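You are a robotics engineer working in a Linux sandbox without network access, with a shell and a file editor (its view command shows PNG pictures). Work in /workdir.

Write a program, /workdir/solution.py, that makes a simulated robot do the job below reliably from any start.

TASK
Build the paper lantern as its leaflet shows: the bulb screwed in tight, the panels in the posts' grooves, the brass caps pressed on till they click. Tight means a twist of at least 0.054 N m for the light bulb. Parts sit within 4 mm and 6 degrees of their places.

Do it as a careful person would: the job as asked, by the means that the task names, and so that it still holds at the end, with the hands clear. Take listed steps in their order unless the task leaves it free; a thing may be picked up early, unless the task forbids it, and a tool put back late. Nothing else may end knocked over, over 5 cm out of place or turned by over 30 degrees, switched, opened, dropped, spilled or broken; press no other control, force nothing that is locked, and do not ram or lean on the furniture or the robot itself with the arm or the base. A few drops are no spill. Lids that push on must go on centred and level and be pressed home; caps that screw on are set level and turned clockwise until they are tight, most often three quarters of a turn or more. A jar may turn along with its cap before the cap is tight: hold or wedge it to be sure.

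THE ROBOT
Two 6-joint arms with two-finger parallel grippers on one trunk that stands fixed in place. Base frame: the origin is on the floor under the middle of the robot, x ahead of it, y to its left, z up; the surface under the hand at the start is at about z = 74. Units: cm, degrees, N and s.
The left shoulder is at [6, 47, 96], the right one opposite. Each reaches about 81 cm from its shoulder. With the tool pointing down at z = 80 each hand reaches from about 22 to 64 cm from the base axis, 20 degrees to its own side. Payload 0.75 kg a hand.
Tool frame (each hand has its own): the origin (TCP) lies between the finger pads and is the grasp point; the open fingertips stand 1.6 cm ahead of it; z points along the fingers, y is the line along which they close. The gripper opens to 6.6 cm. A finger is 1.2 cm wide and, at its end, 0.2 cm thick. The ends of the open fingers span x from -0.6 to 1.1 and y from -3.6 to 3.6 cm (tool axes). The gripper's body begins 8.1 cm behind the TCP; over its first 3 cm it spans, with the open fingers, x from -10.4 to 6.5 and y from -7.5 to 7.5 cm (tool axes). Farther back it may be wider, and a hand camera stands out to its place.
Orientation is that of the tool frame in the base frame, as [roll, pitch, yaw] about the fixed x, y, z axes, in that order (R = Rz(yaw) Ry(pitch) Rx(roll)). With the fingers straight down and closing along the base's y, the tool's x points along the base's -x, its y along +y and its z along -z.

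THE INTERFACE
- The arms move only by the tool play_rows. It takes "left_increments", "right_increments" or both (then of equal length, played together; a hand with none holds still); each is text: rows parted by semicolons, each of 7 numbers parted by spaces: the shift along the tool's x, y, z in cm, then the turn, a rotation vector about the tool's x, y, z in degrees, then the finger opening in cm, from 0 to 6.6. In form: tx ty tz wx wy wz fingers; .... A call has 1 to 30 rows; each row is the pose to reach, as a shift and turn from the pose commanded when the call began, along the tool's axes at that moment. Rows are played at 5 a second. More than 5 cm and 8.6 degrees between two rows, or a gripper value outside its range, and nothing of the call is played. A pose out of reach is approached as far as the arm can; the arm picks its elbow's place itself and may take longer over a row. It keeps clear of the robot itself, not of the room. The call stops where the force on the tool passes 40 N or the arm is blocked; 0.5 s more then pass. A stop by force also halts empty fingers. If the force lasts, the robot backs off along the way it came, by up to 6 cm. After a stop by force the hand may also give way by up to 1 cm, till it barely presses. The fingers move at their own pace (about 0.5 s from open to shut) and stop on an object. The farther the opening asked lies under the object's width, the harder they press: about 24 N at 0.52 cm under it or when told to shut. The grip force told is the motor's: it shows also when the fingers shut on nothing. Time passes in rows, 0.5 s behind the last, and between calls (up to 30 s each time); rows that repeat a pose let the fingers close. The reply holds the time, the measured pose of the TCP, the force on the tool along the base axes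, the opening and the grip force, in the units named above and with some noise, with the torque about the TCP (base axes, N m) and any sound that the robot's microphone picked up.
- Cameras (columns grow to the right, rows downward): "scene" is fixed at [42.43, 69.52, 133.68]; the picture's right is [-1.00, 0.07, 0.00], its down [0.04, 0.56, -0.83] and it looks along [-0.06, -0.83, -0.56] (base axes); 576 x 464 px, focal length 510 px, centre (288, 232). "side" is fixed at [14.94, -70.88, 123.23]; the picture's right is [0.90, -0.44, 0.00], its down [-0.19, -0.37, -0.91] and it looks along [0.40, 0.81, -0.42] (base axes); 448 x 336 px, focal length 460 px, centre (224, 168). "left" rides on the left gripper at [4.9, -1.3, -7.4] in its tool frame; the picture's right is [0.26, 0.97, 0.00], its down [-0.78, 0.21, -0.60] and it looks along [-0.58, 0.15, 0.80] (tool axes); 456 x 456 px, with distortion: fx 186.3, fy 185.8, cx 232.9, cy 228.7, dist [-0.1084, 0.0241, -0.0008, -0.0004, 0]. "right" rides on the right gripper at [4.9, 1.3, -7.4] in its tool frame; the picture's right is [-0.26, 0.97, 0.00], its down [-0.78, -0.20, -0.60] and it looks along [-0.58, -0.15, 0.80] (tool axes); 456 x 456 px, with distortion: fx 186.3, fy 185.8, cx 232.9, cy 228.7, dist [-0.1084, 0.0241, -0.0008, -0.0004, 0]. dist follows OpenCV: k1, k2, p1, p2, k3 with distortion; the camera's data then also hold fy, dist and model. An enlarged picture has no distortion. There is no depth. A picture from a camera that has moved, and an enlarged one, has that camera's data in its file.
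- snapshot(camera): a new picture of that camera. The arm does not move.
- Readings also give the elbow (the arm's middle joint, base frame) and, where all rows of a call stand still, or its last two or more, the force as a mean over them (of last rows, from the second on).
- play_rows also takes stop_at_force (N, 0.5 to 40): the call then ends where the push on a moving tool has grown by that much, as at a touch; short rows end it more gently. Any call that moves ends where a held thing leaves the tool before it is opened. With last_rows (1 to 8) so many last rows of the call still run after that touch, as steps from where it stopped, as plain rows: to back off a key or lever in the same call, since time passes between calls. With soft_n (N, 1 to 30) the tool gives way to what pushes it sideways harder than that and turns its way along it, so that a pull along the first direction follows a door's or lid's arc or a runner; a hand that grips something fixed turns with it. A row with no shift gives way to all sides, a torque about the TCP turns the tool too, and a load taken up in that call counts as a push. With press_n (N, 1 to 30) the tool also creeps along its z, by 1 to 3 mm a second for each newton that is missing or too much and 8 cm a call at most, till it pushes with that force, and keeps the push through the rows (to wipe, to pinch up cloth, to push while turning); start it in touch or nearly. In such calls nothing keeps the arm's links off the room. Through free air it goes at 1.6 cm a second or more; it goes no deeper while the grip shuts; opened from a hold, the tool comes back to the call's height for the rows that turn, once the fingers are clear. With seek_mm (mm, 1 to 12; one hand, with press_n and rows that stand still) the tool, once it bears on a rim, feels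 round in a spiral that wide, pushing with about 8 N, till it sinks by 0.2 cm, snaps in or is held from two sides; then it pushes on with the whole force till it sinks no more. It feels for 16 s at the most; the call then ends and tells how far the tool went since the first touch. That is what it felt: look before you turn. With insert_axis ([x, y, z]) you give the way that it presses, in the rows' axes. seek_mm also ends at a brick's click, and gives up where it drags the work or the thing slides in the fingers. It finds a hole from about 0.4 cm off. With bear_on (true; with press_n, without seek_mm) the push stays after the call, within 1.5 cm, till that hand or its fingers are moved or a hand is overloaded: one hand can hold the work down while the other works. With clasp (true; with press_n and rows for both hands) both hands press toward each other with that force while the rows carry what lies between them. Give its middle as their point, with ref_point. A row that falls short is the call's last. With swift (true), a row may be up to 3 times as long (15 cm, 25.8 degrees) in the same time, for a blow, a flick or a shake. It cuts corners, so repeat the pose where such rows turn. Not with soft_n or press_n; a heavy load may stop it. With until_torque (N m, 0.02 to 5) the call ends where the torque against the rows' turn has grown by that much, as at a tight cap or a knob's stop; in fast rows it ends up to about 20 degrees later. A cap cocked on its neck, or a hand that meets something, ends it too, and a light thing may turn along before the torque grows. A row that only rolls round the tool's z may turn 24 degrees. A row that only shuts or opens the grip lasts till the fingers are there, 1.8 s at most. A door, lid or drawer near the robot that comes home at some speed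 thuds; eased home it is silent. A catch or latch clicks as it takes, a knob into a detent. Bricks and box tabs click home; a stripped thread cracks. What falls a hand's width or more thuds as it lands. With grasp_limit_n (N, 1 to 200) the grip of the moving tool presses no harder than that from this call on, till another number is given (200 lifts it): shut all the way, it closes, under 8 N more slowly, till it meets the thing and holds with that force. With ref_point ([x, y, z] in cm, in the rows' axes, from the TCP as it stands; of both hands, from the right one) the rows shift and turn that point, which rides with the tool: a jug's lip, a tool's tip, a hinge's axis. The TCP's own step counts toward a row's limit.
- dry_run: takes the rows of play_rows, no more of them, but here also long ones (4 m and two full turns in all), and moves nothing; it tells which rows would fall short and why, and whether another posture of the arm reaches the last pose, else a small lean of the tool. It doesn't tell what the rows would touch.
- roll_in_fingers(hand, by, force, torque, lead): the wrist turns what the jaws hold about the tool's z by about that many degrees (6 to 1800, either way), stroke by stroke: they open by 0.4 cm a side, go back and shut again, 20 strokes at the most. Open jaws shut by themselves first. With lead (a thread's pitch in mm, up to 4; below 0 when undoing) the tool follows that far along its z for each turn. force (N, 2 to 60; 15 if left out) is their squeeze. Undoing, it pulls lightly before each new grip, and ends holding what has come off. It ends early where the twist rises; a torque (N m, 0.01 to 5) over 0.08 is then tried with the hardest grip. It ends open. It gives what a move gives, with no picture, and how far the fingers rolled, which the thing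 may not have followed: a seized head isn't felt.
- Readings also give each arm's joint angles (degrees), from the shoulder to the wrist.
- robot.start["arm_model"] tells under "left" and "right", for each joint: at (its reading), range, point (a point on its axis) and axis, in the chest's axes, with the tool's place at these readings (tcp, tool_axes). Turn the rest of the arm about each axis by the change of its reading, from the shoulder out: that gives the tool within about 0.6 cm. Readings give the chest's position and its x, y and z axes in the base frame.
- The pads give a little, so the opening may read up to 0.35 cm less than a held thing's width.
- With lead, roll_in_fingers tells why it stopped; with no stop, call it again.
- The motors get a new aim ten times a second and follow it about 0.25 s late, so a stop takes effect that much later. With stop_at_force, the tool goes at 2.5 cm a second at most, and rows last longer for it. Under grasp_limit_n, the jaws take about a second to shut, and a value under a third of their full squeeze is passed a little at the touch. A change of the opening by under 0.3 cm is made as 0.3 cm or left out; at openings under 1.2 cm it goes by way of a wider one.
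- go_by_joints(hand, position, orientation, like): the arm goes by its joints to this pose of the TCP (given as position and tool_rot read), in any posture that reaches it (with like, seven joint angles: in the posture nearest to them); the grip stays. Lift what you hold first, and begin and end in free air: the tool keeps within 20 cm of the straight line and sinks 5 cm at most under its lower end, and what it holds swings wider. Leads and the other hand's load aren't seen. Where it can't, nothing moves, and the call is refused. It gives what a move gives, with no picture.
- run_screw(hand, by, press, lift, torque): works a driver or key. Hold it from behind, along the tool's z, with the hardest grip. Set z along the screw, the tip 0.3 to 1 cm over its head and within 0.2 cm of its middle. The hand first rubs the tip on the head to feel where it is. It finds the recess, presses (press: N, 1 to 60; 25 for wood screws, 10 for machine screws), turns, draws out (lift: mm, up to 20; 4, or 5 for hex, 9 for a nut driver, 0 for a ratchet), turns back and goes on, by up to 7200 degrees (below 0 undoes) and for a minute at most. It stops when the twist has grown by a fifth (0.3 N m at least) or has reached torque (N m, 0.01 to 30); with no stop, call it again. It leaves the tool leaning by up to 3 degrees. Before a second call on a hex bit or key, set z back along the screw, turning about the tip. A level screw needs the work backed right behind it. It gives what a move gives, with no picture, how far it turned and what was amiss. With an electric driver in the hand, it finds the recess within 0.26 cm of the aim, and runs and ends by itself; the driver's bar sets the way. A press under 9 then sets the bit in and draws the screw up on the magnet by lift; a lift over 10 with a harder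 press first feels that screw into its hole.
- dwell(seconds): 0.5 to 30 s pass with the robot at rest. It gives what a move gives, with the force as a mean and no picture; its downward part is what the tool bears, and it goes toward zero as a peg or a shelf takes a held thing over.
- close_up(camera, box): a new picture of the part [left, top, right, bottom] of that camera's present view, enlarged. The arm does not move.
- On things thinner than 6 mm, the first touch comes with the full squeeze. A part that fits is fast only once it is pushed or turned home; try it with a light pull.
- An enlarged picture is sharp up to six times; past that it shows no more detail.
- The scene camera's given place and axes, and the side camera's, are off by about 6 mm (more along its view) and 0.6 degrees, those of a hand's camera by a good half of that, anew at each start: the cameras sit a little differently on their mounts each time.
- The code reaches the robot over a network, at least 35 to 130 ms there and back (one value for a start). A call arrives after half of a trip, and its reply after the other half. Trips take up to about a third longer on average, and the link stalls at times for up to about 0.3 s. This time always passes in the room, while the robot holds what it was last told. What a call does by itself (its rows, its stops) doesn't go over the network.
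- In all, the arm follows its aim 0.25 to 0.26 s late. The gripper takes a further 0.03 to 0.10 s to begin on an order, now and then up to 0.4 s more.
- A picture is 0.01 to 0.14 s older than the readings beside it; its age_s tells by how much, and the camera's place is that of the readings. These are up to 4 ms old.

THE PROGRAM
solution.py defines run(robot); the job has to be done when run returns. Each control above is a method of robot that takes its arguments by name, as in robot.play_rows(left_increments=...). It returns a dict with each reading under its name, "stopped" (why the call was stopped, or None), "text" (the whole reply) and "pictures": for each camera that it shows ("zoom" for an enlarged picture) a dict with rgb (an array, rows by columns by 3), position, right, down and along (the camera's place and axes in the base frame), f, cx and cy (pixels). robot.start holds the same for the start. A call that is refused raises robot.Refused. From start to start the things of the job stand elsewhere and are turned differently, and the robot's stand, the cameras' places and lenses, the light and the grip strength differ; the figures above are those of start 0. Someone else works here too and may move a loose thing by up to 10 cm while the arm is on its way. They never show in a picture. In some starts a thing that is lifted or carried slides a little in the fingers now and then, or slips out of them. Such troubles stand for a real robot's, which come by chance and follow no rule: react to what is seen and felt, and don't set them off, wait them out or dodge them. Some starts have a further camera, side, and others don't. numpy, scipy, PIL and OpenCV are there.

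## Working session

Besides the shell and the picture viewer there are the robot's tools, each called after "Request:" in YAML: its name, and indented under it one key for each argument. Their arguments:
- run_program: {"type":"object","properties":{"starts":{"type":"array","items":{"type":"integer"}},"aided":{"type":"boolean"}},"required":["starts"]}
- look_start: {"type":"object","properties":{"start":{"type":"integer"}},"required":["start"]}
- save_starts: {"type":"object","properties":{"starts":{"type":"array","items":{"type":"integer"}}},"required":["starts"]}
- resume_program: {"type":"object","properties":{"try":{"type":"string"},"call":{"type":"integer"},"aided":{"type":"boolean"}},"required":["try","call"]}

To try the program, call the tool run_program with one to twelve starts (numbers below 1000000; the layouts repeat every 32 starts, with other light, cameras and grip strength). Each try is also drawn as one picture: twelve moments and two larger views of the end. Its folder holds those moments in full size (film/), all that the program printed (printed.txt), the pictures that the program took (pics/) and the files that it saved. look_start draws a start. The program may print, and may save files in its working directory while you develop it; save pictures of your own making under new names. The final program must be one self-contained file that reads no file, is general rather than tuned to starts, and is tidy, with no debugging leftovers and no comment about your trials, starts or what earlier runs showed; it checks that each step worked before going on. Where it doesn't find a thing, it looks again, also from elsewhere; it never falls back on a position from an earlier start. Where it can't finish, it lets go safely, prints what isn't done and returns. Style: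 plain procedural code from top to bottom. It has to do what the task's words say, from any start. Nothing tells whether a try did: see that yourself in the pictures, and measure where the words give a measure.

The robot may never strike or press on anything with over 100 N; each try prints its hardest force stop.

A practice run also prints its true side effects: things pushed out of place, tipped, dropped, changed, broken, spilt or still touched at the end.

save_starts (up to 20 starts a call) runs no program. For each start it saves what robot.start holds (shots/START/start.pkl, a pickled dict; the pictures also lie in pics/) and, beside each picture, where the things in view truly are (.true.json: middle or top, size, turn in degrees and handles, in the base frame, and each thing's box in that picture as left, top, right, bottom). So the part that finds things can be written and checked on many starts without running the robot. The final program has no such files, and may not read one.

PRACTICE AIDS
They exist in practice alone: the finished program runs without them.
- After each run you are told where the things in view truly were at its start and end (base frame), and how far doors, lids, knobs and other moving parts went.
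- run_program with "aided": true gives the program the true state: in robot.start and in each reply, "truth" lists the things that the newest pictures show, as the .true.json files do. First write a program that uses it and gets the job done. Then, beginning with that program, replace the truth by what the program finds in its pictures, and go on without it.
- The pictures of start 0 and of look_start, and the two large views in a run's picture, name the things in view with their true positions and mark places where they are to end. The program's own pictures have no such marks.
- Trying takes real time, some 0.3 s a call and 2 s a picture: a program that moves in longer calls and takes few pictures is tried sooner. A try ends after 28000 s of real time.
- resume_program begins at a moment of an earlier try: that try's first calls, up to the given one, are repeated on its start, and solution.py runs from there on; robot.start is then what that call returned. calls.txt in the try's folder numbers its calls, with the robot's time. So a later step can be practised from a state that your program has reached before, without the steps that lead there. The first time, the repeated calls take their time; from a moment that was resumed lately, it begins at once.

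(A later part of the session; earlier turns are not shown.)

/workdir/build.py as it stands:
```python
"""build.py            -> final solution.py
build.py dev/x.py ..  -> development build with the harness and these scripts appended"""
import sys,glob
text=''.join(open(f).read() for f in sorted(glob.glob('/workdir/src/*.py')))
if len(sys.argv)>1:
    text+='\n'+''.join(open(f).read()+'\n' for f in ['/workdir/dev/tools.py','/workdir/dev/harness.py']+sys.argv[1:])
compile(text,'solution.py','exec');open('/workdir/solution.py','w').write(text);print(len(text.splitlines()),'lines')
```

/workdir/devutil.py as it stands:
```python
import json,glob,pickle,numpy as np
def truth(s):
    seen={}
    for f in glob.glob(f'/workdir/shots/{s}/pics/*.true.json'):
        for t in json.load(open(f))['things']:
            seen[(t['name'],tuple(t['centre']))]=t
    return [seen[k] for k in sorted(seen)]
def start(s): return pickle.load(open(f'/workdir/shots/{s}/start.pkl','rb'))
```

Request:
resume_program:
  try: "048_start143"
  call: 333

```text
start 143: the program ran to its end; ended at 682 s after 26 calls; force stops 0; side effects: none; picture: runs/049_start143/film.png
truly, at the start (base frame, cm): lantern base middle [40.8, 0.3, 76.4], turned 174.0 degrees; lantern post middle [30.5, 23.3, 82.8], turned -90.0 degrees; lantern post middle [30.5, 18.1, 82.8], turned 90.0 degrees; lantern post middle [30.5, 12.9, 82.8], turned 0.0 degrees; lantern post middle [30.5, 7.7, 82.8], turned -90.0 degrees; paper panel middle [42.3, 20.0, 81.1], turned -90.0 degrees; paper panel middle [46.7, 20.0, 81.1], turned -90.0 degrees; paper panel middle [50.3, 20.0, 81.1], turned -90.0 degrees; paper panel middle [54.7, 20.0, 81.1], turned -90.0 degrees; lantern top frame middle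 [51.2, -18.0, 76.3], turned -166.0 degrees; light bulb middle [58.9, 4.7, 75.5], turned -24.0 degrees; brass post cap middle [25.6, -2.0, 74.8], turned 65.0 degrees; brass post cap middle [38.4, -12.2, 74.8], turned 103.0 degrees; brass post cap middle [60.3, -4.4, 74.8], turned 159.0 degrees; brass post cap middle [27.2, -9.4, 74.8], turned -122.0 degrees; yellow valve middle [31.6, -29.3, 78.2], turned -90.0 degrees
truly, at the end (base frame, cm): lantern base middle [40.4, 6.5, 76.4], turned 178.0 degrees; lantern post middle [34.9, 1.2, 83.6], turned -2.0 degrees; lantern post middle [35.2, 12.0, 83.6], turned -91.0 degrees; lantern post middle [46.0, 11.7, 83.6], turned 178.0 degrees; lantern post middle [45.7, 1.0, 83.6], turned 88.0 degrees; paper panel middle [42.3, 20.0, 81.1], turned -90.0 degrees; paper panel middle [35.0, 6.7, 83.5], turned -92.0 degrees; paper panel middle [50.3, 20.0, 81.1], turned -90.0 degrees; paper panel middle [54.7, 20.0, 81.1], turned -90.0 degrees; lantern top frame middle [51.2, -18.0, 76.3], turned -166.0 degrees; light bulb middle [40.4, 6.5, 80.7], turned -85.0 degrees; brass post cap middle [25.6, -2.0, 74.8], turned 65.0 degrees; brass post cap middle [38.4, -12.2, 74.8], turned 103.0 degrees; brass post cap middle [60.3, -4.4, 74.8], turned 159.0 degrees; brass post cap middle [27.2, -9.4, 74.8], turned -122.0 degrees; tube shield middle [31.6, -34.8, 78.3], turned 90.0 degrees
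```

Request:
resume_program:
  try: "048_start143"
  call: 343

```text
start 143: the program ran to its end; ended at 739 s after 48 calls; force stops 0; side effects: none; picture: runs/050_start143/film.png
truly, at the start (base frame, cm): lantern base middle [40.8, 0.3, 76.4], turned 174.0 degrees; lantern post middle [30.5, 23.3, 82.8], turned -90.0 degrees; lantern post middle [30.5, 18.1, 82.8], turned 90.0 degrees; lantern post middle [30.5, 12.9, 82.8], turned 0.0 degrees; lantern post middle [30.5, 7.7, 82.8], turned -90.0 degrees; paper panel middle [42.3, 20.0, 81.1], turned -90.0 degrees; paper panel middle [46.7, 20.0, 81.1], turned -90.0 degrees; paper panel middle [50.3, 20.0, 81.1], turned -90.0 degrees; paper panel middle [54.7, 20.0, 81.1], turned -90.0 degrees; lantern top frame middle [51.2, -18.0, 76.3], turned -166.0 degrees; light bulb middle [58.9, 4.7, 75.5], turned -24.0 degrees; brass post cap middle [25.6, -2.0, 74.8], turned 65.0 degrees; brass post cap middle [38.4, -12.2, 74.8], turned 103.0 degrees; brass post cap middle [60.3, -4.4, 74.8], turned 159.0 degrees; brass post cap middle [27.2, -9.4, 74.8], turned -122.0 degrees; yellow valve middle [31.6, -29.3, 78.2], turned -90.0 degrees
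truly, at the end (base frame, cm): lantern base middle [40.4, 6.5, 76.4], turned 178.0 degrees; lantern post middle [34.8, 1.3, 83.6], turned -2.0 degrees; lantern post middle [35.2, 12.1, 83.6], turned -92.0 degrees; lantern post middle [46.0, 11.7, 83.6], turned 178.0 degrees; lantern post middle [45.6, 1.0, 83.6], turned 88.0 degrees; paper panel middle [42.3, 20.0, 81.1], turned -90.0 degrees; paper panel middle [35.0, 6.7, 83.5], turned -92.0 degrees; paper panel middle [50.3, 20.0, 81.1], turned -90.0 degrees; paper panel middle [54.7, 20.0, 81.1], turned -90.0 degrees; lantern top frame middle [51.2, -18.0, 76.3], turned -166.0 degrees; light bulb middle [40.4, 6.5, 80.7], turned -85.0 degrees; brass post cap middle [25.6, -2.0, 74.8], turned 65.0 degrees; brass post cap middle [38.4, -12.2, 74.8], turned 103.0 degrees; brass post cap middle [60.3, -4.4, 74.8], turned 159.0 degrees; brass post cap middle [27.2, -9.4, 74.8], turned -122.0 degrees; tube shield middle [31.6, -34.8, 78.3], turned 90.0 degrees
```

Request:
resume_program:
  try: "048_start145"
  call: 339

```text
start 145: the program ran to its end; ended at 666 s after 19 calls; force stops 0; side effects: none; picture: runs/051_start145/film.png
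truly, at the start (base frame, cm): lantern base middle [49.4, -19.3, 76.4], turned -80.0 degrees; lantern post middle [35.5, 3.3, 82.8], turned -90.0 degrees; lantern post middle [35.5, -1.9, 82.8], turned 90.0 degrees; lantern post middle [35.5, -7.1, 82.8], turned 0.0 degrees; lantern post middle [35.5, -12.3, 82.8], turned -90.0 degrees; paper panel middle [47.3, 0.0, 81.1], turned -90.0 degrees; paper panel middle [51.7, 0.0, 81.1], turned -90.0 degrees; paper panel middle [55.3, 0.0, 81.1], turned -90.0 degrees; paper panel middle [59.7, 0.0, 81.1], turned -90.0 degrees; lantern top frame middle [48.1, -37.4, 76.3], turned 83.0 degrees; light bulb middle [33.8, -43.7, 75.5], turned -18.0 degrees; brass post cap middle [37.1, -25.3, 74.8], turned 101.0 degrees; brass post cap middle [41.4, 4.9, 74.8], turned 79.0 degrees; brass post cap middle [62.6, -22.9, 74.8], turned 136.0 degrees; brass post cap middle [65.8, -8.9, 74.8], turned -98.0 degrees; carousel platter middle [49.5, 21.5, 76.3], turned -90.0 degrees
truly, at the end (base frame, cm): lantern base middle [45.2, -18.8, 76.4], turned -119.0 degrees; lantern post middle [47.2, -26.1, 83.6], turned 61.0 degrees; lantern post middle [52.5, -16.8, 83.6], turned 150.0 degrees; lantern post middle [37.8, -20.8, 83.6], turned -29.0 degrees; lantern post middle [43.1, -11.4, 83.6], turned -119.0 degrees; paper panel middle [42.4, -23.5, 83.5], turned -30.0 degrees; paper panel middle [49.8, -21.5, 83.5], turned -120.0 degrees; paper panel middle [55.3, 0.0, 81.1], turned -90.0 degrees; paper panel middle [59.7, 0.0, 81.1], turned -90.0 degrees; lantern top frame middle [48.1, -37.4, 76.3], turned 83.0 degrees; light bulb middle [45.2, -18.8, 80.7], turned -72.0 degrees; brass post cap middle [60.7, -32.9, 74.8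], turned 0.0 degrees; brass post cap middle [41.4, 4.9, 74.8], turned 79.0 degrees; brass post cap middle [62.6, -22.9, 74.8], turned 136.0 degrees; brass post cap middle [62.0, -40.2, 74.8], turned -120.0 degrees
```

Request:
resume_program:
  try: "048_start145"
  call: 351

```text
start 145: the program ran to its end; ended at 689 s after 22 calls; force stops 0; side effects: none; picture: runs/052_start145/film.png
truly, at the start (base frame, cm): lantern base middle [49.4, -19.3, 76.4], turned -80.0 degrees; lantern post middle [35.5, 3.3, 82.8], turned -90.0 degrees; lantern post middle [35.5, -1.9, 82.8], turned 90.0 degrees; lantern post middle [35.5, -7.1, 82.8], turned 0.0 degrees; lantern post middle [35.5, -12.3, 82.8], turned -90.0 degrees; paper panel middle [47.3, 0.0, 81.1], turned -90.0 degrees; paper panel middle [51.7, 0.0, 81.1], turned -90.0 degrees; paper panel middle [55.3, 0.0, 81.1], turned -90.0 degrees; paper panel middle [59.7, 0.0, 81.1], turned -90.0 degrees; lantern top frame middle [48.1, -37.4, 76.3], turned 83.0 degrees; light bulb middle [33.8, -43.7, 75.5], turned -18.0 degrees; brass post cap middle [37.1, -25.3, 74.8], turned 101.0 degrees; brass post cap middle [41.4, 4.9, 74.8], turned 79.0 degrees; brass post cap middle [62.6, -22.9, 74.8], turned 136.0 degrees; brass post cap middle [65.8, -8.9, 74.8], turned -98.0 degrees; carousel platter middle [49.5, 21.5, 76.3], turned -90.0 degrees
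truly, at the end (base frame, cm): lantern base middle [45.2, -18.8, 76.4], turned -119.0 degrees; lantern post middle [47.2, -26.1, 83.6], turned 60.0 degrees; lantern post middle [52.5, -16.8, 83.6], turned 151.0 degrees; lantern post middle [37.8, -20.8, 83.6], turned -29.0 degrees; lantern post middle [43.1, -11.4, 83.6], turned -119.0 degrees; paper panel middle [42.5, -23.5, 83.5], turned -30.0 degrees; paper panel middle [49.9, -21.4, 83.5], turned -119.0 degrees; paper panel middle [55.3, 0.0, 81.1], turned -90.0 degrees; paper panel middle [59.7, 0.0, 81.1], turned -90.0 degrees; lantern top frame middle [48.1, -37.4, 76.3], turned 83.0 degrees; light bulb middle [45.2, -18.8, 80.7], turned -72.0 degrees; brass post cap middle [60.7, -32.9, 74.8], turned 0.0 degrees; brass post cap middle [41.4, 4.9, 74.8], turned 79.0 degrees; brass post cap middle [62.6, -22.9, 74.8], turned 136.0 degrees; brass post cap middle [62.0, -40.2, 74.8], turned -120.0 degrees
```

```bash
cd /workdir && python3 build.py dev/s_full.py && wc -l solution.py src/* && cat mockall && cat dev/s_full.py
```

```text
3268 lines
  3268 solution.py
   180 src/a_geometry.py
   162 src/b_shapes.py
   231 src/c_edges.py
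   188 src/d_estimate.py
   253 src/e_motion.py
   264 src/f_looking.py
   439 src/g_finding.py
   202 src/h_grips.py
   304 src/i_handling.py
   383 src/j_steps.py
   274 src/k_site.py
   182 src/l_job.py
  6330 total
#!/bin/bash
# mockall a b c ... : runs the mock on two cores
cd /workdir; printf '%s\n' "$@" | V=1 OMP_NUM_THREADS=1 xargs -P2 -n1 python3 dev/mock.py 2>&1 | sed -E 's/(!! Trouble: [^.]*\. )\1+/\1x /g' | sort -n
_survey=survey
def survey(cell):
    try: _survey(cell)
    finally:
        if 'base' in cell['poses'] and 'racks' in cell['poses']: compare(cell)
    checkpoint(cell,'surveyed')
import inspect
def caller(n=2): return sys._getframe(n).f_code.co_name
_push=push
def push(c,h,s,*a,**k):
    r=_push(c,h,s,*a,**k)
    if caller()=='bear_on_cap': say('  press tips mm',((apply(pose_of(c,h),TIPS)-apply(s[-1][0],TIPS))*10).round(1),apply(pose_of(c,h),TIPS),'F',s[-1][1],'read',c['arms'][h]['force'],'w',c['arms'][h]['width'],r[h+'_grasp_force'])
    return r
traced('roll_wrist',None,lambda r,c,h,a,**k:('%.0f'%(a/DEG),'tq',r[h+'_ft_torque'][2],'w',r[h+'_width'],'g',r[h+'_grasp_force'],'Fz',r[h+'_force'][2],'z',r[h+'_position'][2]))
traced('turn_bulb',lambda c,h,s:('bulb z %.2f'%c['poses']['bulb'][2,3],'base',brief(pose_of(c,'base'))),lambda r,*a:(r,))
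traced('watch_base',None,lambda r,c,h:(r and round(r,2),brief(pose_of(c,'base'))))
traced('find_turned',None,lambda r,c:(r,))
traced('is_at',None,lambda r,c,*a,**k:(a[0],r))
traced('pressing_pose',None,lambda r,c,n:(r[0],'opening',r[2],'x',r[1][:3,0],'y',r[1][:3,1],'z',r[1][:3,2]))
traced('cap_gap',None,lambda r,c,n:(n,'gap mm %.2f'%(10*r),'sd %.3f'%point_doubt(c,'frame',n,[(0,0,0)]),'snaps',c['snaps']))
traced('keep_site',lambda c,s:('site',brief(s),'base',brief(pose_of(c,'base'))))
traced('regrip',lambda c,h,g,p:(h,brief(p),lean_of(p@inverse(c['poses'][held(c,h)])),'->',lean_of(p@GRIPS[kind_of(held(c,h))]['taken'][g])))
run=guarded(run)
```

```bash
cd /workdir && cp -r src /tmp/src_053 && cat src/l_job.py
```

```text
# ---------------------------------------------------------------- the job

SETTERS = {"bulb": set_bulb, "post": set_post, "panel": set_panel, "frame": set_top_frame, "cap": set_cap}
FASTENERS = {"bulb": screw_bulb, "cap": press_caps}


def park(cell):
    for hand in HANDS:
        travel(cell, hand, PARKED[hand], opening=None if cell["arms"][hand]["holds"] else 6.6)


def find(cell, names):
    missing = find_parts(cell, [name for name in names if name not in cell["poses"]])
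    insist(not missing, " and ".join(missing) + " not found")


def survey(cell):
    """Finds the kit, and learns from the base where the hands and the cameras really are."""
    persist(cell, find, ["base"])
    for camera in fixed_cameras(cell):
        look(cell, camera, ["base"], round_about(corners_of(cell, "base"), 3))
    persist(cell, find, ["racks"])
    fill_racks(cell)
    for hand in HANDS:
        persist(cell, calibrate, hand)
        travel(cell, hand, PARKED[hand])
    persist(cell, locate_racks)
    persist(cell, read_grooves)
    park(cell)
    persist(cell, check_places, ["base"])
    check_cameras(cell)
    persist(cell, find, KIT)


def easiest_order(cell, kind, names, seats):
    """The ease of fitting all these parts, and the part and the seat to begin with.

    Posts and panels that are fitted stand in the way of the next ones, so their order is thought through.
    Where it makes no odds, the posts that are far from the arms come first.
    """
    goals = [seat(cell, GOALS[kind][k]) for k in seats]
    moves = [[best_move(cell, name, places, drop_costs(places), RISE[kind]) for places in goals] for name in names]
    eases = np.array([[max(move[0], -HOPELESS) for move in row] for row in moves])
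    if eases.min() < (0 if kind in RESTS else -LAST_RESORT) and len(seats) > 1:
        eases = np.maximum(eases, relay_guess(cell, names, goals).max(2))
    hopes = {}
    for order in itertools.permutations(range(len(seats))):
        for pair in enumerate(order):
            hopes[pair] = max(hopes.get(pair, -np.inf), eases[range(len(names)), order].sum())
    best = (-np.inf,)
    for n, k in sorted(hopes, key=lambda pair: -10 * hopes[pair] - eases[pair] / 3 - (kind == "post") * np.linalg.norm(
            goals[pair[1]][0, :2, 3] - SHOULDER[moves[pair[0]][pair[1]][1]][:2, 3])):
        if kind in RESTS or len(seats) == 1:
            return hopes[n, k], names[n], seats[k]
        if hopes[n, k] > best[0] + 2:
            later = copy_of(cell)
            later["poses"][names[n]], later["parents"][names[n]] = GOALS[kind][seats[k]][0], "base"
            rest = easiest_order(later, kind, names[:n] + names[n + 1:], seats[:k] + seats[k + 1:])[0]
            best = max(best, (eases[n, k] + rest, names[n], seats[k]))
    return best


def open_seats(cell, kind):
    return [k for k in range(len(GOALS[kind])) if (kind, k) not in cell["fitted"]]


def next_pair(cell, kind):
    """Which part to fit next, and at which seat. A part that has left its place keeps its seat."""
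    names = [name for name in KIT if kind_of(name) == kind and name not in cell["fitted"].values()]
    for name in names:
        if cell["parents"][name] not in (None, "racks"):
            return name, cell["bound for"]
    _, name, cell["bound for"] = easiest_order(cell, kind, names, open_seats(cell, kind))
    return name, cell["bound for"]


def is_seated(cell, name, k):
    """Looks whether a part that has been let go of is at its seat. If it seems not to be, a hand looks again."""
    kind, parent, left_at = kind_of(name), cell["parents"][name], cell["poses"][name]
    for helper, tolerance in ((None, 0.1), (nearest_free_hand(cell, name), 0.04)):
        if helper:
            set_frame(cell, name, left_at, doubt(0.25, 2), parent)
        seen = sharpen(cell, name, parent, shape_of(name)["boxes"][0], tolerance, [parent, name], helper)[name]
        place = on_frame(cell, GOALS[kind][k][0]) if kind == "cap" else seat(cell, GOALS[kind][k][0])
        offset = inverse(place) @ pose_of(cell, name)
        aside, above = np.hypot(*offset[:2, 3]), abs(offset[2, 3])
        limit = 0.6 if kind in LYING else 0.38 if helper else 0.3
        if seen and aside < max(limit, 0.4) and above < limit and offset[2, 2] > np.cos(10 * DEG):
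            return True
    if not seen:
        lose(cell, name)
    return False


def fit_next(cell, kind):
    locate_lost(cell)
    if kind == "frame" and not holder_of(cell, kind):
        make_way(cell)
    name, k = next_pair(cell, kind)
    SETTERS[kind](cell, name, k)
    insist(is_seated(cell, name, k), f"{name} is not at its seat")
    cell["fitted"][kind, k] = name


def back_off(cell):
    """Opens empty hands and takes the hands out of close quarters."""
    for hand in HANDS:
        arm, tool = cell["arms"][hand], pose_of(cell, hand)
        if gaps(arm_at(cell, hand, joints(cell, hand)[None]), room(cell))[0] < 1:
            if not arm["holds"]:
                set_fingers(cell, hand, min(6.6, max(arm["opening"], arm["width"] + 1.2)))
            go_straight(cell, hand, shift(0, 0, 2) @ tool if arm["holds"] else tool @ shift(0, 0, -3))


def put_back(cell, kinds):
    """Puts a part of these kinds that a hand holds back where it came from."""
    for hand in HANDS:
        name = cell["arms"][hand]["holds"]
        if name and kind_of(name) in kinds:
            pose, parent = cell["rested"][name]
            put_down(cell, hand, pose_of(cell, parent) @ pose)


def persist(cell, step, *arguments):
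    """Does a step, and begins it again where it meets trouble. Gives what the step gives."""
    for attempt in range(7):
        try:
            set_scenery(cell)
            right_panels(cell)
            if attempt:
                back_off(cell)
            if attempt in (2, 4):
                put_back(cell, RESTS)
            if attempt in (3, 5):
                check_places(cell, on_table(cell))
            return step(cell, *arguments)
        except (RuntimeError, ValueError, cell["robot"].Refused) as trouble:
            print(f"Trouble: {trouble}.")
    raise RuntimeError("a step has failed again and again")


def fit_all(cell, kind):
    """Fits the parts of a kind, and makes the bulb and the caps fast. One that comes off is fitted again."""
    cell["snaps"] = 0
    for _ in range(len(GOALS[kind]) + 3):
        persist(cell, fit_next, kind)
        if kind in FASTENERS:
            persist(cell, FASTENERS[kind])
        if kind == "cap" and not open_seats(cell, kind):
            park(cell)
            if cell["snaps"] < len(GOALS[kind]):
                persist(cell, press_caps)
        if not open_seats(cell, kind):
            return
    raise RuntimeError(f"a {kind} keeps coming off")


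def build(cell, done):
    for hand in HANDS:
        restate_aim(cell, hand)
    set_scenery(cell)
    park(cell)
    survey(cell)
    site = take_site(cell)
    for kind in GOALS:
        fit_all(cell, kind)
        done.append(kind)
        if kind == "bulb":
            persist(cell, keep_site, site)


def run(robot):
    cell, done = start_cell(robot), []
    for stage, arguments in ((build, [done]), (put_back, [SHAPES]), (back_off, []), (park, [])):
        try:
            stage(cell, *arguments)
        except (RuntimeError, ValueError, LookupError, robot.Refused) as trouble:
            print(f"Stopped: {trouble}.")
    left = [kind for kind in GOALS if kind not in done]
    print("Not done: " + ", ".join(left) + "." if left else "The lantern is built.")
```

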